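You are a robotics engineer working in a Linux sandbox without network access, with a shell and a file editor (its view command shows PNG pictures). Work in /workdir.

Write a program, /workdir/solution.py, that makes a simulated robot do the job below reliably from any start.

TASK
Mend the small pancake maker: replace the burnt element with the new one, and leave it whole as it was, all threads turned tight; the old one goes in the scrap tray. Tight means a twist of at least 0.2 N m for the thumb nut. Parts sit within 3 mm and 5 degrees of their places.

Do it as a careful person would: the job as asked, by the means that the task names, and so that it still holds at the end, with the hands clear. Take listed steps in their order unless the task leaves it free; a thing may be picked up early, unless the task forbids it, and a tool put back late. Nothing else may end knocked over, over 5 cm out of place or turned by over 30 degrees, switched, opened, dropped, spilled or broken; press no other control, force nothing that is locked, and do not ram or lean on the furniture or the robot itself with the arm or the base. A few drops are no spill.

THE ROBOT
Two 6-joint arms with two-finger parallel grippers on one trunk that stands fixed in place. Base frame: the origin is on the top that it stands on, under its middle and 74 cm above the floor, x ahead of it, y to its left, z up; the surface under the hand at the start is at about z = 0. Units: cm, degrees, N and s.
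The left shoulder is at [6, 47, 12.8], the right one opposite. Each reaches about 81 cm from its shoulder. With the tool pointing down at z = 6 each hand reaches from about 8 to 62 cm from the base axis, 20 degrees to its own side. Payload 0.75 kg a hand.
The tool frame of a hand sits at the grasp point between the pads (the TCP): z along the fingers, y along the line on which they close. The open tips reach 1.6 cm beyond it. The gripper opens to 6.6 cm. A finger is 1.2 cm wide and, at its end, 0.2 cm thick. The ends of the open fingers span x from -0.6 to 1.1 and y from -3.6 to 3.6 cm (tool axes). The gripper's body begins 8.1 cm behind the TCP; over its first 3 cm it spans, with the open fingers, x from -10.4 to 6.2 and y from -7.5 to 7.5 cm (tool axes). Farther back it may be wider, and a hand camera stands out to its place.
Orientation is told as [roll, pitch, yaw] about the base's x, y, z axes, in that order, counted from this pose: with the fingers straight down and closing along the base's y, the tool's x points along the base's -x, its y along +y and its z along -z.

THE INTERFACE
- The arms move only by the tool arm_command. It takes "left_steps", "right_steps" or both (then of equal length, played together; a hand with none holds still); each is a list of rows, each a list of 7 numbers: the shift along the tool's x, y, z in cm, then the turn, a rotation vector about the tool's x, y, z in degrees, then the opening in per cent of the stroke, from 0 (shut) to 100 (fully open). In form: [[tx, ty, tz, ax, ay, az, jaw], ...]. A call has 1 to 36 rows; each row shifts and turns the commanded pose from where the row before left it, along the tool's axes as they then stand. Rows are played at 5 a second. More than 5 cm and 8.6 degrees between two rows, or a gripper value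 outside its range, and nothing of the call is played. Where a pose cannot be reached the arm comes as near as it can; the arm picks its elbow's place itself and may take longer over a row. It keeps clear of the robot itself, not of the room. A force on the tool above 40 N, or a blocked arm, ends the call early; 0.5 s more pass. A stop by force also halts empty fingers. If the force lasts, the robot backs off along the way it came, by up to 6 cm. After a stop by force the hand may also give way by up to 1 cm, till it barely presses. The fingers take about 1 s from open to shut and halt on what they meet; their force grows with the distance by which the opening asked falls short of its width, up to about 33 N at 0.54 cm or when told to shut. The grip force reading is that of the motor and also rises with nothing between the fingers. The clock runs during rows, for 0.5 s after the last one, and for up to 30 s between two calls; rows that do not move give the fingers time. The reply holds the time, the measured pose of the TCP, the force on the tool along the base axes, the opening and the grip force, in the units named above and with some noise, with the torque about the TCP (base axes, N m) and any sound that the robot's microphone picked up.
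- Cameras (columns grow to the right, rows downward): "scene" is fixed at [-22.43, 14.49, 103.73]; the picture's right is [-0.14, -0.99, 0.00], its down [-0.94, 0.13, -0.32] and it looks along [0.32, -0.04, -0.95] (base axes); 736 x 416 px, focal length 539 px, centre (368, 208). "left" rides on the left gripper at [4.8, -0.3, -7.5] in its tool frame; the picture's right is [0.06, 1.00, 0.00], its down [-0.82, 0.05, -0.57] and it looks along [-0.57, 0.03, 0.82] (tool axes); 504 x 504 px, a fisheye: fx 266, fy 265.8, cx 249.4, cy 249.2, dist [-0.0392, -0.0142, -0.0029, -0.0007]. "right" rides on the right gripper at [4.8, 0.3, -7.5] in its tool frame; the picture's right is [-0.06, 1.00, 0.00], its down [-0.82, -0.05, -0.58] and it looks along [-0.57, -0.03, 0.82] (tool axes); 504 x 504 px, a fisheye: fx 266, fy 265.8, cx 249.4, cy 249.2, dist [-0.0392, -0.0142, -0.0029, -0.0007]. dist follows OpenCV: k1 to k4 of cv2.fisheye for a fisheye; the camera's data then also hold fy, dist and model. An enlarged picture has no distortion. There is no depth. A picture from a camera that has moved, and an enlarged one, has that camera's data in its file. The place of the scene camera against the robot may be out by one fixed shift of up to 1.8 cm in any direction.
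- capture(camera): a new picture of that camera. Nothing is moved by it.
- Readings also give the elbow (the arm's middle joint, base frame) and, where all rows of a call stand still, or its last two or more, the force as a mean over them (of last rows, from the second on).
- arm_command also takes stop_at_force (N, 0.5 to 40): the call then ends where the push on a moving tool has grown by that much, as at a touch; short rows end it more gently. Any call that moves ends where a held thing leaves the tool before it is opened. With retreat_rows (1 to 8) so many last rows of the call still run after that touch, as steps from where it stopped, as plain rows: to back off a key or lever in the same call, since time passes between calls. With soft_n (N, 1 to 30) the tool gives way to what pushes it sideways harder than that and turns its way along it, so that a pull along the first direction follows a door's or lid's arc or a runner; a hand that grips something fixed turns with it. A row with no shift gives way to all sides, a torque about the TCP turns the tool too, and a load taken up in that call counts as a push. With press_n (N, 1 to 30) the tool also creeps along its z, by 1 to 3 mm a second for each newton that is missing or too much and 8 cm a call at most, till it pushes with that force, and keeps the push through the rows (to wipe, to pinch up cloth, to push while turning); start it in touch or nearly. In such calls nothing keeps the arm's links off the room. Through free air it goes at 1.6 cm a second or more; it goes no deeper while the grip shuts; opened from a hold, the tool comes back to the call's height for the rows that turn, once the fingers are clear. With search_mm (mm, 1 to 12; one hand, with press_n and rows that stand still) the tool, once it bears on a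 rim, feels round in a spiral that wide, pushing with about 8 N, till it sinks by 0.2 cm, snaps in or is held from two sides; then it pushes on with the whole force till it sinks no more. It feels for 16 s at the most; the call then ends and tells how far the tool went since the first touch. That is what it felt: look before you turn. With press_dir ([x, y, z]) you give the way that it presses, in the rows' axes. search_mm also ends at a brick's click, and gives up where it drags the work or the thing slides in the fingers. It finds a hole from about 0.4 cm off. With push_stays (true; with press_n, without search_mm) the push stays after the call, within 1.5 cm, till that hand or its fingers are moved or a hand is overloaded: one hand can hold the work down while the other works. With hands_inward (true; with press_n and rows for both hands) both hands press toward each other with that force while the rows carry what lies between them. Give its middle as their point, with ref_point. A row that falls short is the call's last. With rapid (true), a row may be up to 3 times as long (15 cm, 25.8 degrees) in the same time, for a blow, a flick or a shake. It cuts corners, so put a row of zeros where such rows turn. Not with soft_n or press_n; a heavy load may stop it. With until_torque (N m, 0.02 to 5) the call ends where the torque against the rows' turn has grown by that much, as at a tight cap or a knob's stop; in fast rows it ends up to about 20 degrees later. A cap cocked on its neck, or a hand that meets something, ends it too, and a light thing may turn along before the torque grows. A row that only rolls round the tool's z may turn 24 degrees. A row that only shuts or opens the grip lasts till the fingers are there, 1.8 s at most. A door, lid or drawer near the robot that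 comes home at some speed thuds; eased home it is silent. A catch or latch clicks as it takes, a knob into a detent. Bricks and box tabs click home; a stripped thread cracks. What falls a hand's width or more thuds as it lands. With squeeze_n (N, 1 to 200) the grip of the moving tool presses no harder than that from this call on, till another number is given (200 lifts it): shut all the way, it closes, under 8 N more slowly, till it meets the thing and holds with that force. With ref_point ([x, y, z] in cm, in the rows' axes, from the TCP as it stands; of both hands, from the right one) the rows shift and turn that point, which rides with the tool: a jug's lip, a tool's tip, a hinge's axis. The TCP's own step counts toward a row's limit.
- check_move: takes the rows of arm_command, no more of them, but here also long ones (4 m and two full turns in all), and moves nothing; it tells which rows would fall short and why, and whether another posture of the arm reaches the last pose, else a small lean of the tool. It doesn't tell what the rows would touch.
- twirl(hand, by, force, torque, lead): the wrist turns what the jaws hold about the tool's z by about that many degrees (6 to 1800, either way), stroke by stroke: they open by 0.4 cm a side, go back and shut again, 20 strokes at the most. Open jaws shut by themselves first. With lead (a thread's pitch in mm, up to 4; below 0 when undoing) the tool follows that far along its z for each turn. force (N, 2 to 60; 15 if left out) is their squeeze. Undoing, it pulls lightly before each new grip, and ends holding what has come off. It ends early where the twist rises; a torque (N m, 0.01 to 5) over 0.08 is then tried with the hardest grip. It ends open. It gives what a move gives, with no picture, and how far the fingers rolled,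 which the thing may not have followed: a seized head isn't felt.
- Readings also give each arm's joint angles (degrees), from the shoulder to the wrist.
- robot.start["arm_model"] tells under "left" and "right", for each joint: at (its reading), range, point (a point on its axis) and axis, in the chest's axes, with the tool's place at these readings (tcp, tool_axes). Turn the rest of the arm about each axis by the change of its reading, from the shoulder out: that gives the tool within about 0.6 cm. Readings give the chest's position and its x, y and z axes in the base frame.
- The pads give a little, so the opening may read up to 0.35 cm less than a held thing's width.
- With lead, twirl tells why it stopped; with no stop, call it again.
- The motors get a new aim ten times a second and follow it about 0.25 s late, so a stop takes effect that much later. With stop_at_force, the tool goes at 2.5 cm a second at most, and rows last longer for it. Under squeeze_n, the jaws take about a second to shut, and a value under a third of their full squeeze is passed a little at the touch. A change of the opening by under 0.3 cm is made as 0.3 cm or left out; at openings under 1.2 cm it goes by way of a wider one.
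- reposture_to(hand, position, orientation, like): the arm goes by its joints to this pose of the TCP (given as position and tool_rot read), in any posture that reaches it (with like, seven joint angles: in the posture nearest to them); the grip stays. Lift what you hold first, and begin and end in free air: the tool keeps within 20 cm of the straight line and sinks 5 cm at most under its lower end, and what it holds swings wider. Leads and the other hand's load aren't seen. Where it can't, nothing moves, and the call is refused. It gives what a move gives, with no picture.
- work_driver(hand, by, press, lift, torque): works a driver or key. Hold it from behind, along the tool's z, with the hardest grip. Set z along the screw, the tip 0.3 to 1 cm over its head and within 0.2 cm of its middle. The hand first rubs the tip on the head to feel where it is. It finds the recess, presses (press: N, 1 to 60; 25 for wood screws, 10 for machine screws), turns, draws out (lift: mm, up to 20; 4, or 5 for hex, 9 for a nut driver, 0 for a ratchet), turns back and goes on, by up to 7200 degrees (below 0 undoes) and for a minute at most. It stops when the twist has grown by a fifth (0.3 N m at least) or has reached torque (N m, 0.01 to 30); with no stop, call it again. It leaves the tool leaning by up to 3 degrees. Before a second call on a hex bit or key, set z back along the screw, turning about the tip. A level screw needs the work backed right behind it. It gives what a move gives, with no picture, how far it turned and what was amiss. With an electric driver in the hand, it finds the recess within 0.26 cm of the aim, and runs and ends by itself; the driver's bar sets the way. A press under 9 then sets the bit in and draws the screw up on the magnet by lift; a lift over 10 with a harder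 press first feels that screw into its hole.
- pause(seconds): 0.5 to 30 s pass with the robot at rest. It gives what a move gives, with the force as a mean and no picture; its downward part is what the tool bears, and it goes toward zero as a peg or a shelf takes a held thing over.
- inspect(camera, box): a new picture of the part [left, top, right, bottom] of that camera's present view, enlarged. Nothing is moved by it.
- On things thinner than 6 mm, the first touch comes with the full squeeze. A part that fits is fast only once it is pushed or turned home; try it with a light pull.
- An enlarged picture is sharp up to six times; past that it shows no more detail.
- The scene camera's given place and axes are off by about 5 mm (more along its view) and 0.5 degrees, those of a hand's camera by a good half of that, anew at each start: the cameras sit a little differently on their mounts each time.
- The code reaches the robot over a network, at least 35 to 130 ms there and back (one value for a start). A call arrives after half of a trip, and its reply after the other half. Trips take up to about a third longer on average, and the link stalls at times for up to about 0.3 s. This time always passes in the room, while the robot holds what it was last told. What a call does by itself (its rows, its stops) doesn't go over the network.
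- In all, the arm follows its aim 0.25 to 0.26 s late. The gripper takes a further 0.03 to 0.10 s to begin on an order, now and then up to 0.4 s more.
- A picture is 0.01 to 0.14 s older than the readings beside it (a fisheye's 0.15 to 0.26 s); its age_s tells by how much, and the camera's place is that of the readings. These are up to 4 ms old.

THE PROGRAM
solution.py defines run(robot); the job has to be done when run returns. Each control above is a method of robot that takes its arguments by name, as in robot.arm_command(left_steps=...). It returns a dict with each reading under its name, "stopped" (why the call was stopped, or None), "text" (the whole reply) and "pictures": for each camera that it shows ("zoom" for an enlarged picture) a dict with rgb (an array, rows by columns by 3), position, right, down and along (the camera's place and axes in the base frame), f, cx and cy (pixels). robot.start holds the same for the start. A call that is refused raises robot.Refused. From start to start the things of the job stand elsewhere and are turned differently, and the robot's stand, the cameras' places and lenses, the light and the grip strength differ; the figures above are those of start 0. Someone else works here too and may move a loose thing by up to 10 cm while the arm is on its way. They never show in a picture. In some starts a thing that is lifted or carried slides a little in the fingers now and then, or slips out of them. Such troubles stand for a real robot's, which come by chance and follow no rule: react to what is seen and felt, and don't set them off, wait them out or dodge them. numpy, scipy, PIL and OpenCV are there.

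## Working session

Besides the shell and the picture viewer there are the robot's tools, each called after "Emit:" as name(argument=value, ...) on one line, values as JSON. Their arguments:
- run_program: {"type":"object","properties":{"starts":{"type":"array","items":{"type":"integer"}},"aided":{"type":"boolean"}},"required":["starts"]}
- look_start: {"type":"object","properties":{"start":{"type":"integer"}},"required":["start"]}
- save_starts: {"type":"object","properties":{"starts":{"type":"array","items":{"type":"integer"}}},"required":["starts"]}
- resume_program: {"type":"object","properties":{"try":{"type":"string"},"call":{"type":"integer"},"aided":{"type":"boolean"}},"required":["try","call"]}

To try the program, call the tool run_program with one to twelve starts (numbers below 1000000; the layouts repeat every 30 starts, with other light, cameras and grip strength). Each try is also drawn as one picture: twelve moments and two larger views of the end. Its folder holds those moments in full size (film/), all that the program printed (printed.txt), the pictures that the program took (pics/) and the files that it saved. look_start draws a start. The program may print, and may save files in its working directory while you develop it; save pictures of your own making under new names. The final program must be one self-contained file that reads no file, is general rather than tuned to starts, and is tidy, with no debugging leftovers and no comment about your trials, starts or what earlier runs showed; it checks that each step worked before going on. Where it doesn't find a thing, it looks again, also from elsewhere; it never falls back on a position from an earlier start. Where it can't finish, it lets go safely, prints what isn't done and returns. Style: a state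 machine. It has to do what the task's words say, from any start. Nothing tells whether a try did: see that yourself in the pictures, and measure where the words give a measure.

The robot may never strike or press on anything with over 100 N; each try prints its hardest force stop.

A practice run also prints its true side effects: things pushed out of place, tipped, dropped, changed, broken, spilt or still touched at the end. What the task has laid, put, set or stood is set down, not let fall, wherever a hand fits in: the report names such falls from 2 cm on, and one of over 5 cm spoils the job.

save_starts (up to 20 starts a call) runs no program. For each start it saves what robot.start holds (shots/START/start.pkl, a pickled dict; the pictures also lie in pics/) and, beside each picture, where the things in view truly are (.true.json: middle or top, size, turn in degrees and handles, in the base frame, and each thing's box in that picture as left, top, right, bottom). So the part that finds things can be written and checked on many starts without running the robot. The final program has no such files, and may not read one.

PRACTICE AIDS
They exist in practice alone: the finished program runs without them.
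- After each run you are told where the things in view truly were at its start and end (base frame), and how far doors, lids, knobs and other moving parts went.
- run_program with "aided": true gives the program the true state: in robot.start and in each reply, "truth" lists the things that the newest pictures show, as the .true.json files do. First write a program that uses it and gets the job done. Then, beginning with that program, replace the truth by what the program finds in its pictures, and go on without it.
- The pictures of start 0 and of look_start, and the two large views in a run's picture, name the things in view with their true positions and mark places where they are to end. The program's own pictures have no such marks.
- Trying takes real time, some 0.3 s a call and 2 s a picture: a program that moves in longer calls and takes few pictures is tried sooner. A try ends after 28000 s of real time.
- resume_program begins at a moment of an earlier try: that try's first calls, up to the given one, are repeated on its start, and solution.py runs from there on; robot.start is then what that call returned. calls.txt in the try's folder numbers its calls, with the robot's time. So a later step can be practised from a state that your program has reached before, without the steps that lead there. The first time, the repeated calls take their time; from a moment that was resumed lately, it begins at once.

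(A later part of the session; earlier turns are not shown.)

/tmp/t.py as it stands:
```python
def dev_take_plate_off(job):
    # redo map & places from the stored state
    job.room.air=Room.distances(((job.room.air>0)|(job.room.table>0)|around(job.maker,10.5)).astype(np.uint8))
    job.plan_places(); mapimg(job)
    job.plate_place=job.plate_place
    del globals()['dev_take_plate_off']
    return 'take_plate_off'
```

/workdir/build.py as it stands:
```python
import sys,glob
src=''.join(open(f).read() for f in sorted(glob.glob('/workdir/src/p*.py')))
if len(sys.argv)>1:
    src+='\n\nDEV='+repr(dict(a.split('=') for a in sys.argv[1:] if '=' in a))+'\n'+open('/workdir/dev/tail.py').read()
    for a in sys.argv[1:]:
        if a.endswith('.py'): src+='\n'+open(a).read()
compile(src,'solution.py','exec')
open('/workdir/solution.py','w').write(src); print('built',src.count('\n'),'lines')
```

Emit:
resume_program(try="014_start18", call=60, aided=true)

```text
start 18: the program crashed; ended at 118 s after 0 calls; force stops 0; side effects: none; picture: runs/015_start18/film.png
truly, at the start (base frame, cm): well plate middle [27.0, 11.0, 4.2], turned -90.0 degrees; new element middle [6.7, -22.5, 1.5], turned -59.0 degrees; thumb nut middle [27.0, 21.4, 6.0], turned -90.0 degrees; thumb nut middle [27.0, 0.6, 6.0], turned -90.0 degrees; scrap tray top [37.0, -16.5, 0.4], turned -90.0 degrees; leaflet middle [51.8, 19.7, 13.3], turned -84.0 degrees; scrap tray middle [37.0, -16.5, 1.8], turned -90.0 degrees; card insert middle [20.0, -16.0, 1.4], turned -90.0 degrees; small pancake maker middle [26.8, 11.0, 2.9], turned -90.0 degrees
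truly, at the end (base frame, cm): well plate middle [26.9, 10.9, 4.2], turned -91.0 degrees; new element middle [6.7, -22.5, 1.5], turned -59.0 degrees; thumb nut middle [31.1, 35.0, 1.1], turned -163.0 degrees; thumb nut middle [32.9, -1.1, 1.1], turned 176.0 degrees; scrap tray top [37.0, -16.5, 0.4], turned -90.0 degrees; small pancake maker middle [26.7, 10.9, 2.9], turned -91.0 degrees; scrap tray middle [37.0, -16.5, 1.8], turned -90.0 degrees; card insert middle [20.0, -16.0, 1.4], turned -90.0 degrees; leaflet middle [51.8, 19.7, 13.3], turned -84.0 degrees
resumed /workdir/runs/014_start18/ck_060_take_plate_off.pkl
Traceback (most recent call last):
  File "solution.py", line 1399, in run
    for a in job.rig.arms.values(): a.update(robot.start)
             ^^^^^^^
AttributeError: 'Job' object has no attribute 'rig'
```

```bash
cd /workdir; sed -i 's/job.rig.arms/job.arms/' dev/tail.py; python3 build.py stop=plug_in v=1 tr=1 ck=14:take_plate_off /tmp/t.py
```

```text
built 1413 lines
```

Emit:
resume_program(try="014_start18", call=60, aided=true)

```text
start 18: the program ran to its end; ended at 424 s after 233 calls; force stops 0; side effects: pm element is still touched; picture: runs/016_start18/film.png
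truly, at the start (base frame, cm): well plate middle [27.0, 11.0, 4.2], turned -90.0 degrees; new element middle [6.7, -22.5, 1.5], turned -59.0 degrees; thumb nut middle [27.0, 21.4, 6.0], turned -90.0 degrees; thumb nut middle [27.0, 0.6, 6.0], turned -90.0 degrees; scrap tray top [37.0, -16.5, 0.4], turned -90.0 degrees; leaflet middle [51.8, 19.7, 13.3], turned -84.0 degrees; scrap tray middle [37.0, -16.5, 1.8], turned -90.0 degrees; card insert middle [20.0, -16.0, 1.4], turned -90.0 degrees; small pancake maker middle [26.8, 11.0, 2.9], turned -90.0 degrees
truly, at the end (base frame, cm): well plate middle [13.0, 24.9, 0.9], turned -148.0 degrees; new element middle [14.2, -0.3, 4.4], turned -90.0 degrees; thumb nut middle [31.1, 35.0, 1.1], turned -163.0 degrees; thumb nut middle [32.9, -1.1, 1.1], turned 176.0 degrees; burnt element middle [37.3, -16.7, 1.9], turned 90.0 degrees; scrap tray top [37.0, -16.5, 0.4], turned -90.0 degrees; small pancake maker middle [26.9, 11.5, 2.9], turned -88.0 degrees; card insert middle [20.0, -16.0, 1.4], turned -90.0 degrees; scrap tray middle [37.0, -16.5, 1.8], turned -90.0 degrees; leaflet middle [51.8, 19.7, 13.3], turned -84.0 degrees
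0.09, 0.2, 0.04] o4.12  
   [278 407.0] arm_command 2 {} r:[14.83, 0.34, 2.72] F[0.1, 1.3, 1.4] M[-0.06, 0.02, -0.03] o5.52  
   [279 408.0] arm_command 2 {} r:[14.89, 0.32, 6.48] F[-0.7, 0.4, -2.3] M[0.08, -0.04, -0.01] o5.52  
      TRUE well plate [13.0, 24.9, 0.9] yaw -148.0 tilt 0 
      TRUE new element [14.2, -0.3, 1.5] yaw -89.0 tilt 22 
      TRUE thumb nut [31.1, 35.0, 1.1] yaw -163.0 tilt 0 
      TRUE thumb nut [32.9, -1.1, 1.1] yaw 176.0 tilt 0 
      TRUE small pancake maker [26.9, 11.5, 2.9] yaw -88.0 tilt 0 
      TRUE burnt element [37.3, -16.7, 1.9] yaw 90.0 tilt 22 
== fit_new at call 280 t 408
plans [(np.float64(0.5), 'left', array([26.67, 11.2 ,  0.  ,  0.  ,  0.  , -0.62])), (np.float64(12.5), 'right', array([12.65,  0.  , -1.36,  0.  , 22.  ,  0.  ]))]
   [281 412.0] arm_command 12 {} l:[15.99, 0.18, 7.41] F[-0.2, -0.3, 1.6] M[0.06, -0.02, 0.0] o6.6 r:[20.45, -25.26, 15.85] F[1.8, 2.2, 0.2] M[0.03, -0.09, 0.0] o6.6  
   (282) fit NEW: [13.08 -0.04 -1.36 -1.24 22.53 -0.34] mid [14.46  0.03  1.97] share 0.95 n 225
   [283 413.6] arm_command 4 {} l:[16.24, 0.06, 4.91] F[-0.4, -0.8, 1.8] M[0.09, 0.01, -0.03] o5.61  
   [284 414.8] arm_command 3 {} l:[15.97, 0.03, 4.89] F[0.9, -2.1, -1.2] M[-0.08, -0.04, -0.02] o5.61  
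   (285) fit NEW: [13.08 -0.05 -1.32 -1.2  22.5  -0.2 ] mid [14.46  0.03  2.  ] share 0.92 n 422
   [286 416.5] arm_command 5 {} l:[15.35, 0.02, 2.18] F[0.8, -0.3, 1.2] M[0.12, 0.01, -0.03] o5.61  
   [287 417.5] arm_command 2 {} l:[15.57, -0.1, 2.25] F[-1.6, 4.1, 0.8] M[-0.04, -0.03, 0.0] o5.61  
   [288 418.5] arm_command 2 {} l:[15.43, 0.05, 2.02] F[1.0, -4.8, -1.5] M[0.07, 0.01, 0.01] o5.61  
   [289 419.5] arm_command 2 {} l:[15.39, 0.05, 2.04] F[2.2, -4.0, -1.3] M[0.06, -0.02, -0.06] o5.61  
   [290 421.2] arm_command 2 {'squeeze_n': 200} l:[15.36, 0.05, 2.05] F[1.0, -4.7, -0.3] M[0.08, 0.1, -0.05] o4.12  
   [291 423.6] arm_command 9 {} l:[15.34, -0.07, 4.96] F[0.1, -1.0, -4.2] M[-0.14, -0.04, 0.02] o4.12  
   (292) fit NEW: [13.04  0.    1.65 -0.03 22.09 -0.3 ] mid [14.39  0.    4.99] share 0.89 n 154
      TRUE well plate [13.0, 24.9, 0.9] yaw -148.0 tilt 0 
      TRUE new element [14.2, -0.3, 4.4] yaw -90.0 tilt 22 
      TRUE thumb nut [31.1, 35.0, 1.1] yaw -163.0 tilt 0 
      TRUE thumb nut [32.9, -1.1, 1.1] yaw 176.0 tilt 0 
      TRUE small pancake maker [26.9, 11.5, 2.9] yaw -88.0 tilt 0 
      TRUE burnt element [37.3, -16.7, 1.9] yaw 90.0 tilt 22 
== plug_in at call 293 t 424
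END call 293 t 423.6 real 409
```

```bash
cd /workdir; cut -c1-230 runs/016_start18/printed.txt
```

```text
resumed /workdir/runs/014_start18/ck_060_take_plate_off.pkl
== take_plate_off at call 60 t 118
plans [(np.float64(12.5), 'left', array([11.65,  0.  , -1.36,  0.  , 22.  ,  0.  ])), (np.float64(118.6), 'right', array([ 37.98, -16.6 ,  -0.96, -34.22,   0.19, 176.06]))]
plate place [ 12.5   25.5   -3.3    0.     0.   -60.62] [1.27 1.27 1.27 1.3  1.33 1.33 1.34 1.34 1.35 1.35 1.38 1.55] passing [11.65  0.   -1.36  0.   22.    0.  ]
nut place [31.5 22.   0.   0.   0.   0. ] 5.862481572425552
nut place [39.  -4.5  0.   0.   0.   0. ] 3.8899736194846657
== take_plate_off at call 60 t 118
   [61 125.2] arm_command 13 {} l:[30.55, 25.73, 9.31] F[-0.1, 0.0, 1.4] M[0.06, 0.02, -0.02] o6.57 r:[20.33, -25.27, 15.91] F[2.3, 3.3, 0.3] M[0.1, -0.06, -0.01] o6.57  
   (62) fit PLATE: [26.55 11.04 -0.01  0.24 -0.02 -1.12] mid [26.55 11.02  4.47] share 0.94 n 65
   [63 126.7] arm_command 3 {} l:[30.38, 25.54, 6.95] F[0.8, -0.6, 1.3] M[0.09, 0.05, 0.0] o3.78  
   [64 127.7] arm_command 2 {} l:[30.27, 25.45, 6.85] F[0.9, -1.2, 2.1] M[0.07, 0.03, -0.02] o3.78  
   [65 129.1] arm_command 4 {} l:[29.98, 25.4, 4.46] F[0.3, -0.9, 2.2] M[0.1, 0.07, 0.0] o3.78  
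   [66 130.0] arm_command 2 {} l:[30.07, 25.43, 4.64] F[-2.1, 1.9, -0.5] M[-0.1, -0.06, 0.0] o3.78  
   [67 131.0] arm_command 2 {} l:[29.99, 25.5, 4.47] F[3.8, -2.6, -1.2] M[0.11, 0.06, -0.06] o3.78  
   [68 132.0] arm_command 2 {} l:[30.13, 25.48, 4.66] F[-2.2, 1.5, -0.7] M[-0.08, -0.03, 0.02] o3.78  
   [69 133.4] arm_command 2 {'squeeze_n': 200} l:[30.15, 25.47, 4.66] F[-1.7, 1.6, 2.1] M[0.09, 0.06, -0.04] o2.36  
   [70 134.8] arm_command 4 {} l:[30.08, 25.5, 5.14] F[0.8, -0.6, -5.8] M[0.27, -0.16, 0.0] o2.36  
      TRUE well plate [26.9, 10.9, 4.4] yaw -90.0 tilt 1 
      TRUE small pancake maker [26.7, 10.9, 2.9] yaw -91.0 tilt 0 
   [72 136.1] arm_command 3 {} l:[30.06, 25.56, 5.75] F[1.0, -0.7, -6.5] M[0.4, -0.14, -0.01] o2.36  
      TRUE well plate [26.9, 11.0, 4.7] yaw -90.0 tilt 2 
      TRUE small pancake maker [26.7, 10.9, 2.9] yaw -91.0 tilt 0 
   [74 137.3] arm_command 3 {} l:[30.06, 25.56, 6.48] F[0.2, -1.3, -6.4] M[0.38, -0.16, -0.04] o2.39  
      TRUE well plate [26.9, 10.9, 5.0] yaw -90.0 tilt 5 
      TRUE small pancake maker [26.7, 10.9, 2.9] yaw -91.0 tilt 0 
   [76 138.6] arm_command 3 {} l:[29.94, 25.52, 7.1] F[0.8, -1.9, -7.4] M[0.54, -0.2, -0.07] o2.39  
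      TRUE well plate [26.9, 10.9, 5.3] yaw -90.0 tilt 7 
      TRUE small pancake maker [26.7, 10.9, 2.9] yaw -91.0 tilt 0 
   [78 139.9] arm_command 3 {} l:[29.97, 25.48, 7.73] F[0.5, -3.1, -7.6] M[0.55, -0.19, -0.12] o2.42  
      TRUE well plate [26.9, 10.9, 5.6] yaw -90.0 tilt 9 
      TRUE small pancake maker [26.7, 10.9, 2.9] yaw -91.0 tilt 0 
   [80 141.2] arm_command 3 {} l:[29.89, 25.41, 8.52] F[-0.1, -4.3, -7.5] M[0.49, -0.17, -0.01] o2.45  
      TRUE well plate [26.9, 10.9, 5.9] yaw -90.0 tilt 12 
      TRUE small pancake maker [26.7, 10.9, 2.9] yaw -91.0 tilt 0 
   [82 142.4] arm_command 3 {} l:[29.85, 25.33, 9.2] F[-0.3, -4.9, -7.8] M[0.48, -0.17, -0.01] o2.48  
      TRUE well plate [26.9, 10.8, 6.2] yaw -90.0 tilt 13 
      TRUE small pancake maker [26.7, 10.9, 2.9] yaw -91.0 tilt 0 
   [84 143.7] arm_command 3 {} l:[29.84, 25.23, 9.82] F[-0.2, -5.7, -8.1] M[0.47, -0.18, -0.01] o2.48  
      TRUE well plate [26.9, 10.8, 6.5] yaw -90.0 tilt 15 
      TRUE small pancake maker [26.7, 10.9, 2.9] yaw -91.0 tilt 0 
   (86) fit PLATE: [26.3  10.61  5.11 -0.42 -0.1  -0.76] mid [26.29 10.64  9.59] share 0.54 n 29 BAD
   (86) fit PLATE: [26.43 10.64  4.99  0.02 -0.33 -0.28] mid [26.41 10.64  9.47] share 0.56 n 30 BAD
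   [87 146.2] arm_command 15 {} l:[28.9, 27.82, 10.56] F[1.3, -1.7, 1.1] M[0.07, 0.03, 0.0] o0.0 stopped in row 6 (left hand): the held thing left the tool;  
take_plate_off: a move was stopped: stopped in row 6 (left hand): the held thing left the tool; the commanded pose is now the measured one
   [88 147.4] arm_command 2 {} l:[28.88, 27.8, 10.55] F[-0.3, 0.9, -0.6] M[0.0, -0.09, 0.01] o1.4 r:[20.26, -25.49, 15.83] F[1.1, 0.6, 0.5] M[-0.04, -0.02, 0.0] o6.57  
   [89 148.4] arm_command 2 {} l:[28.86, 27.81, 10.64] F[0.4, 0.6, -2.0] M[-0.1, -0.06, -0.01] o1.4 r:[21.03, -24.35, 15.54] F[-2.2, -2.7, -0.6] M[-0.07, 0.03, -0.02] o6.57  
== take_plate_off at call 89 t 148
   [90 150.2] arm_command 6 {} l:[29.16, 27.74, 15.41] F[0.1, -0.1, -2.2] M[-0.01, -0.1, -0.01] o6.6 r:[20.43, -25.23, 15.85] F[1.4, 2.8, 0.5] M[0.07, -0.07, -0.02] o6.57  
   (91) fit PLATE: [ 18.32  16.13   5.74  -0.36  -1.53 -30.94] mid [18.21 16.19 10.22] share 0.00 n 0 BAD
   (91) fit PLATE: [ 17.7   15.94   5.62  -0.51  -1.49 -33.4 ] mid [17.6  16.01 10.1 ] share 0.07 n 6 BAD
   (91) search PLATE: none
   [92 153.0] arm_command 9 {} l:[14.52, 17.01, 19.25] F[-0.6, 2.4, -1.2] M[-0.1, -0.06, 0.03] o6.6 r:[20.61, -25.25, 15.44] F[0.4, -0.5, 0.8] M[-0.04, 0.07, -0.01] o6.57  
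   (93) search PLATE: none
   [94 155.5] arm_command 7 {} l:[14.59, 5.97, 21.0] F[-1.6, 4.6, -2.3] M[-0.06, -0.07, 0.02] o6.6 r:[20.48, -25.29, 15.88] F[0.3, 0.2, -2.5] M[0.06, -0.05, 0.0] o6.57  
   (95) search PLATE: none
   [96 158.0] arm_command 7 {} l:[24.71, 5.9, 21.05] F[-2.4, 4.3, -1.5] M[-0.02, 0.06, 0.02] o6.6 r:[20.48, -25.15, 15.46] F[0.3, 0.3, 1.2] M[-0.1, 0.01, 0.03] o6.57  
   (97) search PLATE: none
   [98 161.0] arm_command 9 {} l:[30.18, 22.13, 21.43] F[3.9, -3.6, 0.0] M[-0.06, -0.07, -0.02] o6.6 r:[20.64, -25.34, 15.81] F[0.0, 0.5, -2.9] M[0.09, -0.05, -0.02] o6.57  
   (99) search PLATE: none
   [100 164.6] arm_command 12 {} l:[-1.31, 19.69, 20.49] F[-0.2, -1.1, 0.1] M[-0.01, -0.04, 0.0] o6.6 r:[20.59, -25.24, 15.47] F[-1.3, -1.4, -1.3] M[-0.03, -0.04, -0.02] o6.57  
   (101) search PLATE: none
   [102 168.1] arm_command 12 {} l:[20.67, 25.33, 16.42] F[0.6, -0.4, 1.1] M[0.08, 0.08, 0.03] o6.6 r:[14.45, -5.63, 21.36] F[-1.9, -4.6, -2.0] M[0.07, -0.05, 0.0] o6.57  
   (103) search PLATE: none
   [104 170.7] arm_command 7 {} l:[20.27, 26.04, 15.26] F[0.8, -1.1, 2.5] M[0.1, 0.07, 0.05] o6.6 r:[24.47, -5.83, 21.45] F[-2.8, -5.0, -2.4] M[0.11, -0.03, -0.03] o6.57  
   (105) search PLATE: none
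   [106 174.3] arm_command 12 {} l:[24.43, 40.54, 21.76] F[-2.0, 1.3, -1.2] M[0.01, -0.1, 0.0] o6.6 r:[20.31, -25.14, 15.63] F[1.8, 2.4, 1.2] M[-0.05, 0.08, -0.01] o6.57  
   (107) search PLATE: none
   [108 177.8] arm_command 12 {} l:[20.55, 25.8, 15.52] F[0.5, 0.1, 1.9] M[0.04, 0.1, 0.03] o6.6 r:[14.55, -16.93, 19.23] F[-2.0, -2.9, -1.4] M[0.01, -0.06, -0.01] o6.57  
   (109) search PLATE: none
   [110 180.9] arm_command 9 {} l:[20.65, 25.67, 15.95] F[-0.1, 0.1, -0.1] M[0.08, 0.03, 0.02] o6.6 r:[30.31, -22.03, 21.38] F[-3.0, -1.6, -1.4] M[0.07, -0.01, -0.02] o6.57  
   (111) search PLATE: none
   [112 184.5] arm_command 13 {} l:[20.52, 25.73, 15.54] F[-0.9, 1.1, 1.1] M[0.0, -0.06, -0.04] o6.6 r:[-1.54, -19.51, 20.65] F[0.4, 2.5, 0.9] M[-0.09, -0.05, 0.02] o6.57  
   (113) search PLATE: none
   [114 186.7] arm_command 13 {} l:[20.46, 25.75, 15.87] F[0.6, -0.1, -0.2] M[-0.06, -0.05, -0.01] o6.6 r:[2.76, -23.26, 20.34] F[0.5, -1.7, -0.8] M[-0.06, -0.01, 0.04] o6.57 stopped in row 5 (right hand): the arm was blocked (upp
take_plate_off: a move was stopped: stopped in row 5 (right hand): the arm was blocked (upper arm on something outside); the commanded pose is now the measured one
   [115 187.7] arm_command 2 {} l:[20.46, 25.76, 15.87] F[0.2, -1.2, 0.1] M[-0.07, -0.02, -0.03] o6.6 r:[2.78, -23.18, 20.37] F[0.1, -1.2, -0.8] M[-0.11, -0.05, 0.03] o6.57  
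   [116 188.9] arm_command 3 {} l:[20.46, 25.76, 15.87] F[0.0, 0.0, -0.3] M[-0.06, -0.03, -0.02] o6.6 r:[2.31, -20.01, 20.51] F[-0.1, -2.3, -1.2] M[-0.1, -0.04, 0.08] o6.57  
== take_plate_off at call 116 t 189
   [117 191.7] arm_command 11 {} l:[29.17, 27.65, 15.19] F[-1.5, 2.4, -1.3] M[-0.05, -0.09, -0.01] o6.6 r:[20.35, -25.26, 15.39] F[0.1, 0.3, 1.2] M[-0.02, 0.07, 0.02] o6.57  
   (118) fit PLATE: [ 18.63  16.86   5.78  -0.3   -1.55 -31.1 ] mid [18.52 16.92 10.26] share 0.00 n 0 BAD
   (118) fit PLATE: [ 18.32  15.74   5.78  -0.31  -1.54 -30.89] mid [18.21 15.79 10.26] share 0.00 n 0 BAD
   (118) search PLATE: none
   [119 194.6] arm_command 9 {} l:[14.66, 17.03, 19.28] F[-0.7, 3.7, -2.2] M[-0.07, -0.08, 0.02] o6.6 r:[20.56, -25.26, 15.94] F[-0.2, 0.0, -1.7] M[-0.01, 0.04, -0.03] o6.57  
   (120) search PLATE: none
   [121 197.1] arm_command 7 {} l:[14.46, 5.91, 21.03] F[-1.5, 3.2, -2.2] M[-0.03, -0.03, 0.03] o6.6 r:[20.6, -25.21, 15.47] F[-0.3, -1.8, -1.1] M[0.07, 0.05, -0.03] o6.57  
   (122) search PLATE: none
   [123 199.8] arm_command 7 {} l:[24.79, 5.96, 21.15] F[-3.1, 4.7, -1.7] M[-0.07, -0.05, 0.05] o6.6 r:[20.53, -25.2, 15.8] F[2.2, 2.8, 0.8] M[-0.14, 0.0, -0.05] o6.57  
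   (124) search PLATE: none
   [125 203.0] arm_command 9 {} l:[30.36, 22.13, 21.15] F[4.3, -3.1, 0.8] M[-0.08, -0.02, 0.04] o6.6 r:[20.58, -25.28, 15.38] F[-0.4, 0.2, 0.7] M[0.06, 0.01, 0.0] o6.57  
   (126) search PLATE: none
   [127 206.6] arm_command 12 {} l:[-1.33, 19.5, 20.66] F[0.5, -1.5, 1.1] M[0.1, -0.05, -0.01] o6.6 r:[20.56, -25.21, 15.91] F[-0.1, 1.5, -1.7] M[-0.04, -0.01, 0.02] o6.57  
   (128) search PLATE: none
   [129 210.3] arm_command 12 {} l:[20.42, 25.36, 16.27] F[-0.1, 0.0, 1.2] M[0.05, 0.04, 0.02] o6.6 r:[14.55, -5.59, 21.23] F[-2.2, -4.1, -1.7] M[0.08, -0.09, -0.02] o6.57  
   (130) search PLATE: none
   [131 213.1] arm_command 7 {} l:[20.35, 26.04, 15.34] F[0.0, -0.8, 0.9] M[-0.05, -0.01, -0.01] o6.6 r:[24.5, -5.76, 21.5] F[-2.6, -4.9, -2.6] M[0.09, 0.0, -0.04] o6.57  
   (132) search PLATE: none
   [133 216.7] arm_command 12 {} l:[24.46, 40.37, 21.66] F[-2.3, 0.8, -2.5] M[-0.02, -0.09, -0.03] o6.6 r:[20.44, -25.16, 15.65] F[1.5, 3.0, 0.6] M[-0.06, 0.08, -0.01] o6.57  
   (134) search PLATE: none
   [135 220.2] arm_command 12 {} l:[20.59, 25.92, 15.54] F[0.0, 0.4, 1.0] M[0.08, 0.1, 0.0] o6.6 r:[14.45, -17.03, 19.2] F[-1.1, -2.5, -2.2] M[0.03, -0.1, -0.01] o6.57  
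   (136) search PLATE: none
   [137 223.3] arm_command 9 {} l:[20.7, 25.6, 16.11] F[-0.7, -0.6, -1.1] M[-0.05, -0.06, 0.03] o6.6 r:[30.42, -22.02, 21.34] F[-2.8, -1.9, -1.6] M[0.05, -0.05, -0.05] o6.57  
   (138) search PLATE: none
   [139 226.9] arm_command 13 {} l:[20.41, 25.84, 15.47] F[0.3, 0.6, 1.3] M[0.04, 0.06, 0.02] o6.6 r:[-1.79, -19.63, 20.58] F[0.3, 1.4, 1.1] M[0.05, -0.05, 0.0] o6.57  
   (140) search PLATE: none
   [141 228.9] arm_command 13 {} l:[20.61, 25.7, 15.99] F[-0.1, -0.4, -0.8] M[-0.06, -0.05, -0.03] o6.6 r:[2.69, -23.24, 20.37] F[-0.4, -2.2, -0.9] M[-0.08, -0.03, 0.03] o6.57 stopped in row 5 (right hand): the arm was blocked (up
take_plate_off: a move was stopped: stopped in row 5 (right hand): the arm was blocked (upper arm on something outside); the commanded pose is now the measured one
   [142 229.9] arm_command 2 {} l:[20.61, 25.71, 15.99] F[-0.1, -1.1, 0.6] M[-0.03, -0.05, 0.01] o6.6 r:[2.69, -23.2, 20.4] F[-0.6, -1.0, -0.8] M[-0.07, -0.03, 0.05] o6.57  
   [143 231.1] arm_command 3 {} l:[20.6, 25.72, 15.99] F[0.6, -0.7, -0.3] M[-0.03, -0.04, -0.01] o6.6 r:[2.12, -20.05, 20.57] F[-0.7, -2.6, -1.8] M[-0.11, -0.02, 0.07] o6.57  
== take_plate_off at call 143 t 231
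   [144 233.9] arm_command 11 {} l:[29.13, 27.63, 15.23] F[-2.8, 1.4, -1.5] M[-0.02, -0.1, -0.02] o6.6 r:[20.47, -25.14, 15.5] F[0.0, -0.2, 1.2] M[-0.1, 0.1, -0.03] o6.57  
   (145) fit PLATE: [ 18.37  16.13   5.74  -0.36  -1.53 -30.89] mid [18.26 16.19 10.22] share 0.00 n 0 BAD
   (145) fit PLATE: [ 18.39  16.02   5.76  -0.36  -1.53 -30.38] mid [18.28 16.08 10.23] share 0.00 n 0 BAD
   (145) search PLATE: none
   [146 236.8] arm_command 9 {} l:[14.73, 16.93, 19.19] F[-2.5, 2.9, -0.4] M[-0.09, -0.11, 0.02] o6.6 r:[20.55, -25.28, 15.87] F[1.3, 2.3, 0.4] M[-0.03, 0.03, -0.02] o6.57  
   (147) search PLATE: none
   [148 239.3] arm_command 7 {} l:[14.49, 6.01, 21.12] F[-2.2, 3.5, -1.8] M[-0.05, -0.03, 0.02] o6.6 r:[20.52, -25.23, 15.38] F[-1.1, -2.1, -0.6] M[0.06, -0.01, -0.03] o6.57  
   (149) search PLATE: none
   [150 241.7] arm_command 7 {} l:[24.65, 5.96, 21.21] F[-3.0, 4.1, -2.1] M[-0.1, -0.03, 0.02] o6.6 r:[20.54, -25.25, 15.89] F[-0.4, 0.1, -1.6] M[-0.12, 0.01, -0.01] o6.57  
   (151) search PLATE: none
   [152 244.7] arm_command 9 {} l:[30.39, 22.11, 21.19] F[4.2, -2.6, 0.1] M[-0.1, -0.02, 0.02] o6.6 r:[20.6, -25.11, 15.52] F[-0.8, -1.1, -0.2] M[0.02, -0.01, -0.02] o6.57  
   (153) search PLATE: none
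   [154 248.3] arm_command 12 {} l:[-1.36, 19.72, 20.67] F[-0.2, -2.5, 1.4] M[0.06, -0.05, -0.05] o6.6 r:[20.47, -25.36, 15.75] F[1.4, 2.3, 0.1] M[-0.07, 0.0, 0.02] o6.57  
   (155) search PLATE: none
   [156 251.9] arm_command 12 {} l:[20.6, 25.41, 16.34] F[-0.7, 0.3, 1.3] M[0.06, 0.12, 0.03] o6.6 r:[14.6, -5.68, 21.14] F[-2.0, -3.4, -2.2] M[0.07, -0.07, 0.0] o6.57  
   (157) search PLATE: none
   [158 254.4] arm_command 7 {} l:[20.3, 26.01, 15.31] F[-0.3, -0.4, 1.7] M[0.05, 0.06, 0.02] o6.6 r:[24.44, -5.79, 21.54] F[-3.2, -5.7, -2.2] M[0.09, -0.06, -0.03] o6.57  
   (159) search PLATE: none
   [160 257.8] arm_command 12 {} l:[24.51, 40.38, 21.62] F[-2.5, 0.8, -0.9] M[-0.01, -0.16, -0.02] o6.6 r:[20.34, -25.15, 15.76] F[2.1, 3.2, 0.5] M[-0.02, 0.08, -0.02] o6.57  
   (161) search PLATE: none
   [162 261.1] arm_command 12 {} l:[20.5, 25.89, 15.61] F[0.5, 0.7, 1.2] M[0.04, 0.08, 0.01] o6.6 r:[14.58, -16.79, 19.09] F[-1.2, -2.8, -0.7] M[0.07, -0.11, 0.02] o6.57  
   (163) search PLATE: none
   [164 263.9] arm_command 9 {} l:[20.63, 25.71, 16.12] F[0.1, -0.6, -0.7] M[0.11, 0.07, 0.0] o6.6 r:[30.37, -22.04, 21.5] F[-2.6, -1.8, -1.8] M[0.1, -0.04, -0.08] o6.57  
   (165) search PLATE: [24.45 16.27 -3.18 -0.01 -0.04  5.18] mid [24.45 16.27  1.3 ] share 0.58 n 74
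take_plate_off: the plate is not where it was
   [166 265.3] arm_command 2 {} l:[20.65, 25.68, 16.16] F[0.1, -1.2, -1.7] M[0.05, -0.04, -0.01] o6.6 r:[30.38, -22.03, 21.52] F[-2.5, -2.8, -1.4] M[0.09, -0.04, -0.02] o6.57  
   [167 266.3] arm_command 2 {} l:[20.66, 25.64, 16.16] F[-0.7, -0.7, -0.6] M[0.07, -0.02, 0.01] o6.6 r:[30.39, -22.02, 21.53] F[-2.4, -1.7, -0.9] M[0.04, 0.0, -0.02] o6.57  
== take_plate_off at call 167 t 266
   [168 269.3] arm_command 12 {} l:[26.81, 31.17, 6.21] F[0.9, 2.0, 9.2] M[-0.23, 0.03, 0.02] o6.57 r:[20.51, -25.32, 15.75] F[2.4, 2.2, 1.3] M[-0.02, 0.09, -0.02] o6.57  
   (169) fit PLATE: [24.45 16.27 -3.18 -0.01 -0.04  5.18] mid [24.45 16.27  1.3 ] share 0.00 n 0 BAD
   (169) fit PLATE: [25.14 13.85 -3.07  0.11 -0.01  4.23] mid [25.14 13.84  1.41] share 0.13 n 10 BAD
   (169) search PLATE: none
   [170 272.1] arm_command 9 {} l:[30.35, 22.02, 21.2] F[-3.0, 3.1, -0.9] M[0.01, -0.08, 0.0] o6.6 r:[20.56, -25.19, 15.39] F[-1.2, -1.1, -0.8] M[0.04, -0.07, -0.04] o6.57  
   (171) search PLATE: none
   [172 274.9] arm_command 9 {} l:[24.36, 5.9, 20.99] F[-4.5, 4.9, -2.2] M[-0.03, -0.09, 0.08] o6.6 r:[20.49, -25.27, 15.91] F[1.0, 0.6, -2.0] M[0.06, -0.06, 0.01] o6.57  
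   (173) search PLATE: none
   [174 277.7] arm_command 8 {} l:[14.73, 17.09, 19.33] F[2.6, -3.6, 0.5] M[0.1, 0.07, -0.02] o6.6 r:[20.67, -25.17, 15.43] F[-0.6, 0.5, 0.8] M[-0.05, 0.09, 0.0] o6.57  
   (175) search PLATE: none
< truncated lines 148-154 >
...5.93, 15.64] F[0.8, 0.3, 2.3] M[0.07, 0.1, 0.04] o6.6 r:[14.64, -5.61, 20.87] F[-1.6, -4.0, -1.9] M[0.04, -0.06, -0.01] o6.57  
   (183) search PLATE: none
   [184 294.6] arm_command 12 {} l:[-1.29, 19.7, 21.0] F[0.1, 3.1, -1.5] M[-0.1, -0.06, 0.04] o6.6 r:[20.45, -25.24, 15.78] F[2.0, 2.7, 1.2] M[-0.03, 0.09, -0.06] o6.57  
   (185) search PLATE: [23.38 13.8  -0.64  0.61 -1.9  -8.45] mid [23.22 13.76  3.84] share 0.90 n 209
take_plate_off: the plate is not where it was
   [186 296.0] arm_command 2 {} l:[-1.29, 19.68, 21.03] F[0.1, 2.6, -1.5] M[-0.09, -0.05, 0.03] o6.6 r:[20.44, -25.26, 15.77] F[0.7, 2.4, 0.7] M[-0.03, 0.09, 0.01] o6.57  
   [187 296.9] arm_command 2 {} l:[-1.29, 19.67, 21.04] F[0.1, 2.6, -1.9] M[-0.09, -0.06, 0.08] o6.6 r:[20.85, -24.86, 15.56] F[-0.9, -3.2, -1.5] M[-0.02, 0.03, 0.0] o6.57  
== take_plate_off at call 187 t 297
   [188 300.2] arm_command 13 {} l:[28.62, 27.61, 8.84] F[-0.7, 0.3, 1.0] M[0.04, 0.07, 0.04] o6.6 r:[20.58, -25.37, 15.8] F[1.7, 2.9, -0.2] M[0.12, -0.02, 0.01] o6.57  
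   (189) fit PLATE: [22.94 13.8  -0.17  0.94 -1.84 -8.49] mid [22.79 13.74  4.31] share 0.99 n 66
   [190 301.6] arm_command 3 {} l:[28.31, 27.54, 7.17] F[-0.6, 0.8, 1.6] M[0.07, 0.11, 0.02] o3.81  
   [191 302.6] arm_command 2 {} l:[28.31, 27.61, 6.99] F[0.1, 0.1, 0.9] M[-0.03, -0.09, 0.01] o3.81  
   [192 303.9] arm_command 4 {} l:[28.13, 27.62, 4.78] F[0.2, -0.2, 2.0] M[0.08, 0.03, -0.05] o3.81  
   [193 305.3] arm_command 2 {'squeeze_n': 200} l:[28.05, 27.63, 4.64] F[1.6, -1.3, 6.5] M[0.13, 0.1, 0.0] o2.36  
   [194 306.7] arm_command 4 {} l:[28.02, 27.69, 5.37] F[0.2, -0.2, -6.2] M[0.22, -0.18, -0.08] o2.36  
      TRUE well plate [23.1, 13.6, 4.5] yaw -98.0 tilt 2 
      TRUE small pancake maker [26.9, 11.5, 2.9] yaw -89.0 tilt 0 
   [196 308.0] arm_command 3 {} l:[27.96, 27.74, 5.95] F[0.2, -0.4, -7.4] M[0.43, -0.22, -0.03] o2.36  
      TRUE well plate [23.1, 13.6, 4.7] yaw -98.0 tilt 4 
      TRUE small pancake maker [26.9, 11.5, 2.9] yaw -89.0 tilt 0 
   [198 309.2] arm_command 3 {} l:[28.04, 27.79, 6.64] F[0.4, -1.1, -7.5] M[0.48, -0.24, 0.03] o2.39  
      TRUE well plate [23.4, 13.6, 5.0] yaw -97.0 tilt 7 
      TRUE small pancake maker [26.9, 11.5, 2.9] yaw -89.0 tilt 0 
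   [200 310.5] arm_command 3 {} l:[27.99, 27.83, 7.34] F[0.6, -0.9, -6.9] M[0.47, -0.22, 0.04] o2.39  
      TRUE well plate [23.4, 13.6, 5.6] yaw -96.0 tilt 8 
      TRUE small pancake maker [26.9, 11.5, 2.9] yaw -89.0 tilt 0 
   [202 311.8] arm_command 3 {} l:[28.06, 27.86, 8.07] F[1.2, -0.5, -6.7] M[0.45, -0.24, 0.01] o2.39  
      TRUE well plate [23.6, 13.6, 6.2] yaw -96.0 tilt 8 
      TRUE small pancake maker [26.9, 11.5, 2.9] yaw -89.0 tilt 0 
   [204 313.1] arm_command 3 {} l:[28.06, 27.88, 8.72] F[1.0, -0.7, -6.2] M[0.5, -0.24, 0.02] o2.39  
      TRUE well plate [23.6, 13.6, 6.9] yaw -96.0 tilt 8 
      TRUE small pancake maker [26.9, 11.5, 2.9] yaw -89.0 tilt 0 
   [206 314.4] arm_command 3 {} l:[28.07, 27.85, 9.4] F[1.1, 0.0, -6.8] M[0.5, -0.21, 0.0] o2.39  
      TRUE well plate [23.6, 13.6, 7.6] yaw -96.0 tilt 8 
      TRUE small pancake maker [26.9, 11.5, 2.9] yaw -89.0 tilt 0 
   [208 315.6] arm_command 3 {} l:[28.03, 27.89, 10.07] F[0.5, -0.3, -6.4] M[0.49, -0.2, 0.0] o2.39  
      TRUE well plate [23.6, 13.6, 8.2] yaw -96.0 tilt 8 
      TRUE small pancake maker [26.9, 11.5, 2.9] yaw -89.0 tilt 0 
   (210) fit PLATE: [23.01 13.84  4.95  0.92 -1.98 -7.51] mid [22.85 13.78  9.43] share 0.81 n 42 BAD
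   (210) fit PLATE: [23.78 14.15  4.    4.75 -7.72 -6.57] mid [23.16 13.82  8.43] share 0.94 n 50 BAD
   [211 319.5] arm_command 14 {} l:[27.18, 30.23, 2.66] F[0.7, 0.4, 0.0] M[0.02, 0.14, 0.01] o2.36  
   (212) fit PLATE: [ 12.88  25.19  -2.01  -1.14  -0.59 -60.1 ] mid [12.89 25.28  2.46] share 0.68 n 36 BAD
   (212) fit PLATE: [ 13.13  24.85  -2.12  -2.58  -3.85 -59.43] mid [12.97 25.16  2.35] share 0.65 n 34 BAD
      TRUE well plate [13.2, 24.9, 1.5] yaw -149.0 tilt 7 
   [214 321.3] arm_command 4 {} l:[27.03, 30.16, 1.62] F[0.6, 1.8, 14.4] M[0.05, 0.45, 0.08] o2.36  
      TRUE well plate [13.0, 24.8, 1.0] yaw -149.0 tilt 2 
   [216 322.6] arm_command 2 {} l:[27.55, 30.47, 1.64] F[4.9, 5.5, 14.3] M[-0.1, 0.21, 0.0] o3.66  
   [217 323.7] arm_command 2 {} l:[27.09, 29.66, 5.46] F[0.4, 0.6, -2.3] M[-0.05, -0.05, -0.04] o3.78  
      TRUE well plate [13.0, 24.9, 0.9] yaw -148.0 tilt 0 
      TRUE new element [6.7, -22.5, 1.5] yaw -59.0 tilt 22 
      TRUE thumb nut [31.1, 35.0, 1.1] yaw -163.0 tilt 0 
      TRUE thumb nut [32.9, -1.1, 1.1] yaw 176.0 tilt 0 
      TRUE small pancake maker [26.9, 11.5, 2.9] yaw -89.0 tilt 0 
      TRUE burnt element [26.9, 11.5, 2.9] yaw -89.0 tilt 0 
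== scrap_old at call 218 t 324
plans [(np.float64(12.5), 'left', array([12.65,  0.  , -1.36,  0.  , 22.  ,  0.  ])), (np.float64(118.6), 'right', array([ 37.98, -16.6 ,  -0.96, -34.22,   0.19, 176.06]))]
   [219 327.9] arm_command 13 {} l:[26.39, 11.25, 9.89] F[0.7, 0.2, 1.4] M[0.06, 0.05, 0.03] o6.57 r:[20.64, -25.03, 15.52] F[-0.4, -1.7, -0.8] M[-0.03, -0.03, 0.03] o6.57  
   (220) fit OLD: [26.88 11.74 -0.01  0.41  0.52  0.85] mid [26.92 11.71  3.59] share 0.88 n 217
   [221 329.5] arm_command 4 {} l:[27.18, 11.29, 7.17] F[0.1, -0.7, 1.3] M[0.08, 0.05, 0.02] o5.58  
   [222 330.7] arm_command 3 {} l:[27.11, 11.33, 7.06] F[1.6, -3.8, -0.5] M[0.09, 0.08, 0.05] o5.58  
   (223) fit OLD: [26.87 11.74 -0.02  0.52  0.53  0.87] mid [26.9  11.7   3.58] share 0.87 n 412
   [224 332.4] arm_command 5 {} l:[27.57, 11.39, 4.49] F[0.6, 0.9, 1.4] M[0.1, 0.06, 0.03] o5.58  
   [225 333.4] arm_command 2 {} l:[27.48, 11.34, 4.23] F[1.0, 0.6, 0.7] M[0.05, 0.08, 0.06] o5.58  
   [226 334.6] arm_command 3 {} l:[27.52, 11.43, 4.28] F[1.9, -4.0, -1.7] M[-0.02, -0.02, -0.01] o5.58  
   [227 335.6] arm_command 2 {} l:[27.53, 11.4, 4.29] F[1.0, -3.6, -0.8] M[0.12, 0.05, 0.0] o5.58  
   [228 337.1] arm_command 2 {'squeeze_n': 200} l:[27.55, 11.39, 4.3] F[1.6, -1.6, -0.3] M[-0.1, 0.02, -0.02] o4.99  
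scrap_old: the fingers did not close on the burnt element as they should
   [229 338.3] arm_command 2 {} l:[27.65, 11.47, 4.31] F[1.7, -2.6, -1.6] M[0.0, 0.06, -0.02] o6.39 r:[20.68, -24.87, 15.59] F[-0.9, -1.1, 0.7] M[-0.04, 0.02, 0.0] o6.57  
   [230 339.9] arm_command 5 {} l:[27.7, 11.42, 10.71] F[0.0, -0.4, -1.8] M[-0.08, -0.07, -0.02] o6.39 r:[20.69, -24.86, 15.59] F[-1.0, -0.8, -0.8] M[0.01, -0.02, -0.02] o6.57  
== scrap_old at call 230 t 340
plans [(np.float64(12.5), 'left', array([12.65,  0.  , -1.36,  0.  , 22.  ,  0.  ])), (np.float64(133.4), 'right', array([ 37.98, -16.6 ,  -0.96, -34.22,   0.19, 176.06]))]
   [231 342.0] arm_command 3 {} l:[26.32, 11.22, 10.33] F[1.5, -2.5, -0.2] M[-0.11, 0.0, -0.03] o6.39 r:[20.48, -25.4, 15.71] F[1.4, 3.0, 0.7] M[0.05, -0.04, -0.03] o6.57  
   (232) fit OLD: [26.89 11.72 -0.03  0.37  0.45  0.92] mid [26.92 11.7   3.57] share 0.88 n 219
   [233 343.8] arm_command 5 {} l:[27.22, 11.62, 6.97] F[-1.0, 0.8, 1.8] M[0.01, 0.05, 0.03] o5.58  
   [234 345.0] arm_command 3 {} l:[27.16, 11.26, 7.18] F[-1.2, 3.2, -0.8] M[-0.11, 0.03, -0.05] o5.58  
   [235 346.1] arm_command 3 {} l:[27.08, 11.44, 7.03] F[1.9, -4.5, 0.2] M[0.06, 0.06, 0.01] o5.58  
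   (236) fit OLD: [26.89 11.74 -0.01  0.33  0.6   0.94] mid [26.93 11.72  3.59] share 0.86 n 409
   [237 347.9] arm_command 5 {} l:[27.46, 11.33, 4.47] F[0.7, -0.8, 1.1] M[0.12, 0.02, 0.05] o5.58  
   [238 348.9] arm_command 2 {} l:[27.61, 11.46, 4.2] F[-0.4, 0.8, 1.1] M[-0.05, 0.05, -0.04] o5.58  
   [239 350.1] arm_command 3 {} l:[27.63, 11.45, 4.36] F[0.7, -1.3, -0.8] M[0.07, 0.01, -0.04] o5.58  
   [240 351.4] arm_command 2 {'squeeze_n': 200} l:[27.63, 11.45, 4.43] F[-0.1, 0.1, 0.3] M[-0.07, -0.05, -0.04] o4.12  ['heard: pop']
   [241 353.6] arm_command 8 {} l:[27.62, 11.49, 7.23] F[-0.5, 0.1, -2.7] M[-0.08, -0.06, -0.03] o4.12  
   (242) fit OLD: [26.82 11.82  2.86  0.52  0.37  0.45] mid [26.84 11.79  6.46] share 0.92 n 168
   [243 356.9] arm_command 12 {} l:[15.31, -0.24, 3.31] F[1.0, -0.7, 0.8] M[0.1, -0.01, -0.03] o4.12  
   (244) fit OLD: [12.92 -0.12 -0.27  0.03 21.56  0.24] mid [14.24 -0.12  3.08] share 0.93 n 169
   [245 358.4] arm_command 4 {} l:[15.15, -0.06, 2.25] F[0.7, 1.7, 5.9] M[0.1, 0.03, -0.04] o4.12  
   [246 359.6] arm_command 2 {} l:[15.09, -0.04, 2.09] F[-0.4, -1.0, 1.0] M[0.11, -0.03, -0.06] o5.52  
   [247 360.6] arm_command 2 {} l:[16.03, -0.07, 5.69] F[-0.3, -0.9, -2.1] M[-0.04, 0.02, 0.03] o5.52  
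      TRUE well plate [13.0, 24.9, 0.9] yaw -148.0 tilt 0 
      TRUE new element [6.7, -22.5, 1.5] yaw -59.0 tilt 22 
      TRUE thumb nut [31.1, 35.0, 1.1] yaw -163.0 tilt 0 
      TRUE thumb nut [32.9, -1.1, 1.1] yaw 176.0 tilt 0 
      TRUE small pancake maker [26.9, 11.5, 2.9] yaw -88.0 tilt 0 
      TRUE burnt element [13.9, -0.3, 1.5] yaw -89.0 tilt 22 
== scrap_old at call 248 t 361
plans [(np.float64(12.0), 'left', array([12.65,  0.  , -1.36,  0.  , 22.  ,  0.  ])), (np.float64(0.0), 'right', array([ 37.98, -16.6 ,  -0.96, -34.22,   0.19, 176.06]))]
   [249 364.9] arm_command 12 {} l:[20.34, 25.9, 16.09] F[1.4, -2.1, 0.0] M[-0.1, 0.0, 0.04] o6.6 r:[14.81, 0.72, 8.59] F[1.0, 0.4, 0.8] M[-0.09, 0.06, 0.01] o6.57  
   (250) fit OLD: [12.42 -0.07 -1.42 -0.03 22.62  0.2 ] mid [13.8  -0.06  1.91] share 0.93 n 240
   [251 366.8] arm_command 5 {} r:[14.77, 0.1, 5.65] F[-0.1, 1.3, 1.6] M[-0.07, -0.01, 0.0] o5.55  
   [252 367.9] arm_command 3 {} r:[14.57, 0.39, 5.53] F[0.3, 0.6, 0.0] M[-0.11, -0.02, 0.01] o5.55  
   (253) fit OLD: [12.43 -0.06 -1.42  0.02 22.65  0.21] mid [13.82 -0.06  1.9 ] share 0.93 n 446
   [254 369.7] arm_command 5 {} r:[14.45, 0.22, 2.86] F[-0.4, 0.6, 1.3] M[-0.1, 0.03, 0.0] o5.55  
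   [255 370.6] arm_command 2 {} r:[14.55, 0.27, 2.78] F[-0.5, -4.0, 0.3] M[-0.13, -0.02, -0.02] o5.55  
   [256 372.0] arm_command 2 {'squeeze_n': 200} r:[14.6, 0.38, 2.8] F[-0.6, -4.6, 1.3] M[0.02, -0.11, -0.03] o4.12  
   [257 374.6] arm_command 10 {} r:[14.67, 0.26, 5.58] F[-0.4, 1.9, -2.4] M[-0.07, 0.01, 0.02] o4.12  
   (258) fit OLD: [12.47 -0.11  1.39 -0.45 22.65  0.14] mid [13.86 -0.08  4.71] share 0.94 n 166
   [259 381.4] arm_command 30 {} r:[36.28, -16.31, 4.22] F[-0.9, -0.5, 1.6] M[-0.09, 0.03, 0.0] o4.12  
   (260) fit OLD: [ 37.6  -16.55   0.   -33.92  -1.24 176.44] mid [ 36.27 -16.59   3.35] share 0.80 n 140
   [261 383.0] arm_command 4 {} r:[36.43, -16.36, 3.23] F[0.6, 0.5, 0.3] M[-0.03, 0.11, -0.02] o4.12  
   [262 384.1] arm_command 2 {} r:[36.48, -16.46, 3.12] F[-0.6, -0.9, 1.9] M[-0.05, -0.04, 0.01] o5.52  
   [263 385.1] arm_command 2 {} r:[36.51, -16.53, 7.09] F[-0.3, -0.2, -1.7] M[0.04, -0.08, 0.01] o5.52  
      TRUE well plate [13.0, 24.9, 0.9] yaw -148.0 tilt 0 
      TRUE new element [6.7, -22.5, 1.5] yaw -59.0 tilt 22 
      TRUE thumb nut [32.9, -1.1, 1.1] yaw 176.0 tilt 0 
      TRUE small pancake maker [26.9, 11.5, 2.9] yaw -88.0 tilt 0 
      TRUE burnt element [37.3, -16.7, 1.9] yaw 90.0 tilt 22 
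== fit_new at call 264 t 385
plans [(np.float64(940.3), 'left', array([26.67, 11.2 ,  0.  ,  0.  ,  0.  , -0.62])), (np.float64(12.5), 'right', array([12.65,  0.  , -1.36,  0.  , 22.  ,  0.  ]))]
   [265 391.4] arm_command 23 {} l:[20.62, 25.47, 15.58] F[-1.8, 2.2, 0.0] M[0.05, 0.1, 0.0] o6.6 r:[7.03, -22.09, 8.47] F[0.3, 0.7, 1.3] M[-0.1, 0.02, -0.01] o6.6  
   (266) fit NEW: [  5.33 -22.58  -1.27  -5.74  22.31  29.41] mid [  6.54 -21.9    2.05] share 0.92 n 226
   [267 393.0] arm_command 4 {} r:[7.34, -21.28, 5.61] F[-0.6, -2.0, 0.5] M[-0.06, 0.0, 0.01] o5.61  
   [268 394.1] arm_command 3 {} r:[7.26, -21.52, 5.55] F[0.6, 0.7, 0.0] M[0.04, 0.02, -0.03] o5.61  
   (269) fit NEW: [  5.31 -22.6   -1.25  -5.63  22.35  29.51] mid [  6.53 -21.92   2.07] share 0.89 n 413
   [270 395.7] arm_command 4 {} r:[7.15, -21.54, 2.81] F[-0.5, 1.2, 1.3] M[-0.08, -0.02, 0.03] o5.61  
   [271 396.9] arm_command 2 {} r:[7.2, -21.44, 2.78] F[-0.7, -3.3, 0.1] M[-0.04, -0.02, -0.02] o5.61  
   [272 398.3] arm_command 2 {'squeeze_n': 200} r:[7.25, -21.39, 2.81] F[-0.1, -0.5, -0.2] M[-0.04, -0.04, 0.0] o4.12  
   [273 400.6] arm_command 9 {} r:[7.28, -21.45, 5.84] F[-0.7, 0.6, -2.8] M[0.07, 0.03, -0.05] o4.12  
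   (274) fit NEW: [  5.24 -22.53   1.81  -4.96  21.29  29.56] mid [  6.41 -21.9    5.16] share 0.84 n 143
   [275 404.4] arm_command 15 {} r:[14.78, 0.31, 3.5] F[0.6, 0.7, 0.0] M[-0.05, -0.03, -0.01] o4.12  
   (276) fit NEW: [12.52 -0.05 -0.68 -0.11 23.17 -0.21] mid [13.93 -0.04  2.63] share 0.79 n 131
   [277 405.8] arm_command 3 {} r:[14.86, 0.36, 2.87] F[0.2, -1.6, 12.4] M[-0.09, 0.2, 0.04] o4.12  
   [278 407.0] arm_command 2 {} r:[14.83, 0.34, 2.72] F[0.1, 1.3, 1.4] M[-0.06, 0.02, -0.03] o5.52  
   [279 408.0] arm_command 2 {} r:[14.89, 0.32, 6.48] F[-0.7, 0.4, -2.3] M[0.08, -0.04, -0.01] o5.52  
      TRUE well plate [13.0, 24.9, 0.9] yaw -148.0 tilt 0 
      TRUE new element [14.2, -0.3, 1.5] yaw -89.0 tilt 22 
      TRUE thumb nut [31.1, 35.0, 1.1] yaw -163.0 tilt 0 
      TRUE thumb nut [32.9, -1.1, 1.1] yaw 176.0 tilt 0 
      TRUE small pancake maker [26.9, 11.5, 2.9] yaw -88.0 tilt 0 
      TRUE burnt element [37.3, -16.7, 1.9] yaw 90.0 tilt 22 
== fit_new at call 280 t 408
plans [(np.float64(0.5), 'left', array([26.67, 11.2 ,  0.  ,  0.  ,  0.  , -0.62])), (np.float64(12.5), 'right', array([12.65,  0.  , -1.36,  0.  , 22.  ,  0.  ]))]
   [281 412.0] arm_command 12 {} l:[15.99, 0.18, 7.41] F[-0.2, -0.3, 1.6] M[0.06, -0.02, 0.0] o6.6 r:[20.45, -25.26, 15.85] F[1.8, 2.2, 0.2] M[0.03, -0.09, 0.0] o6.6  
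   (282) fit NEW: [13.08 -0.04 -1.36 -1.24 22.53 -0.34] mid [14.46  0.03  1.97] share 0.95 n 225
   [283 413.6] arm_command 4 {} l:[16.24, 0.06, 4.91] F[-0.4, -0.8, 1.8] M[0.09, 0.01, -0.03] o5.61  
   [284 414.8] arm_command 3 {} l:[15.97, 0.03, 4.89] F[0.9, -2.1, -1.2] M[-0.08, -0.04, -0.02] o5.61  
   (285) fit NEW: [13.08 -0.05 -1.32 -1.2  22.5  -0.2 ] mid [14.46  0.03  2.  ] share 0.92 n 422
   [286 416.5] arm_command 5 {} l:[15.35, 0.02, 2.18] F[0.8, -0.3, 1.2] M[0.12, 0.01, -0.03] o5.61  
   [287 417.5] arm_command 2 {} l:[15.57, -0.1, 2.25] F[-1.6, 4.1, 0.8] M[-0.04, -0.03, 0.0] o5.61  
   [288 418.5] arm_command 2 {} l:[15.43, 0.05, 2.02] F[1.0, -4.8, -1.5] M[0.07, 0.01, 0.01] o5.61  
   [289 419.5] arm_command 2 {} l:[15.39, 0.05, 2.04] F[2.2, -4.0, -1.3] M[0.06, -0.02, -0.06] o5.61  
   [290 421.2] arm_command 2 {'squeeze_n': 200} l:[15.36, 0.05, 2.05] F[1.0, -4.7, -0.3] M[0.08, 0.1, -0.05] o4.12  
   [291 423.6] arm_command 9 {} l:[15.34, -0.07, 4.96] F[0.1, -1.0, -4.2] M[-0.14, -0.04, 0.02] o4.12  
   (292) fit NEW: [13.04  0.    1.65 -0.03 22.09 -0.3 ] mid [14.39  0.    4.99] share 0.89 n 154
      TRUE well plate [13.0, 24.9, 0.9] yaw -148.0 tilt 0 
      TRUE new element [14.2, -0.3, 4.4] yaw -90.0 tilt 22 
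      TRUE thumb nut [31.1, 35.0, 1.1] yaw -163.0 tilt 0 
      TRUE thumb nut [32.9, -1.1, 1.1] yaw 176.0 tilt 0 
      TRUE small pancake maker [26.9, 11.5, 2.9] yaw -88.0 tilt 0 
      TRUE burnt element [37.3, -16.7, 1.9] yaw 90.0 tilt 22 
== plug_in at call 293 t 424
END call 293 t 423.6 real 409
```

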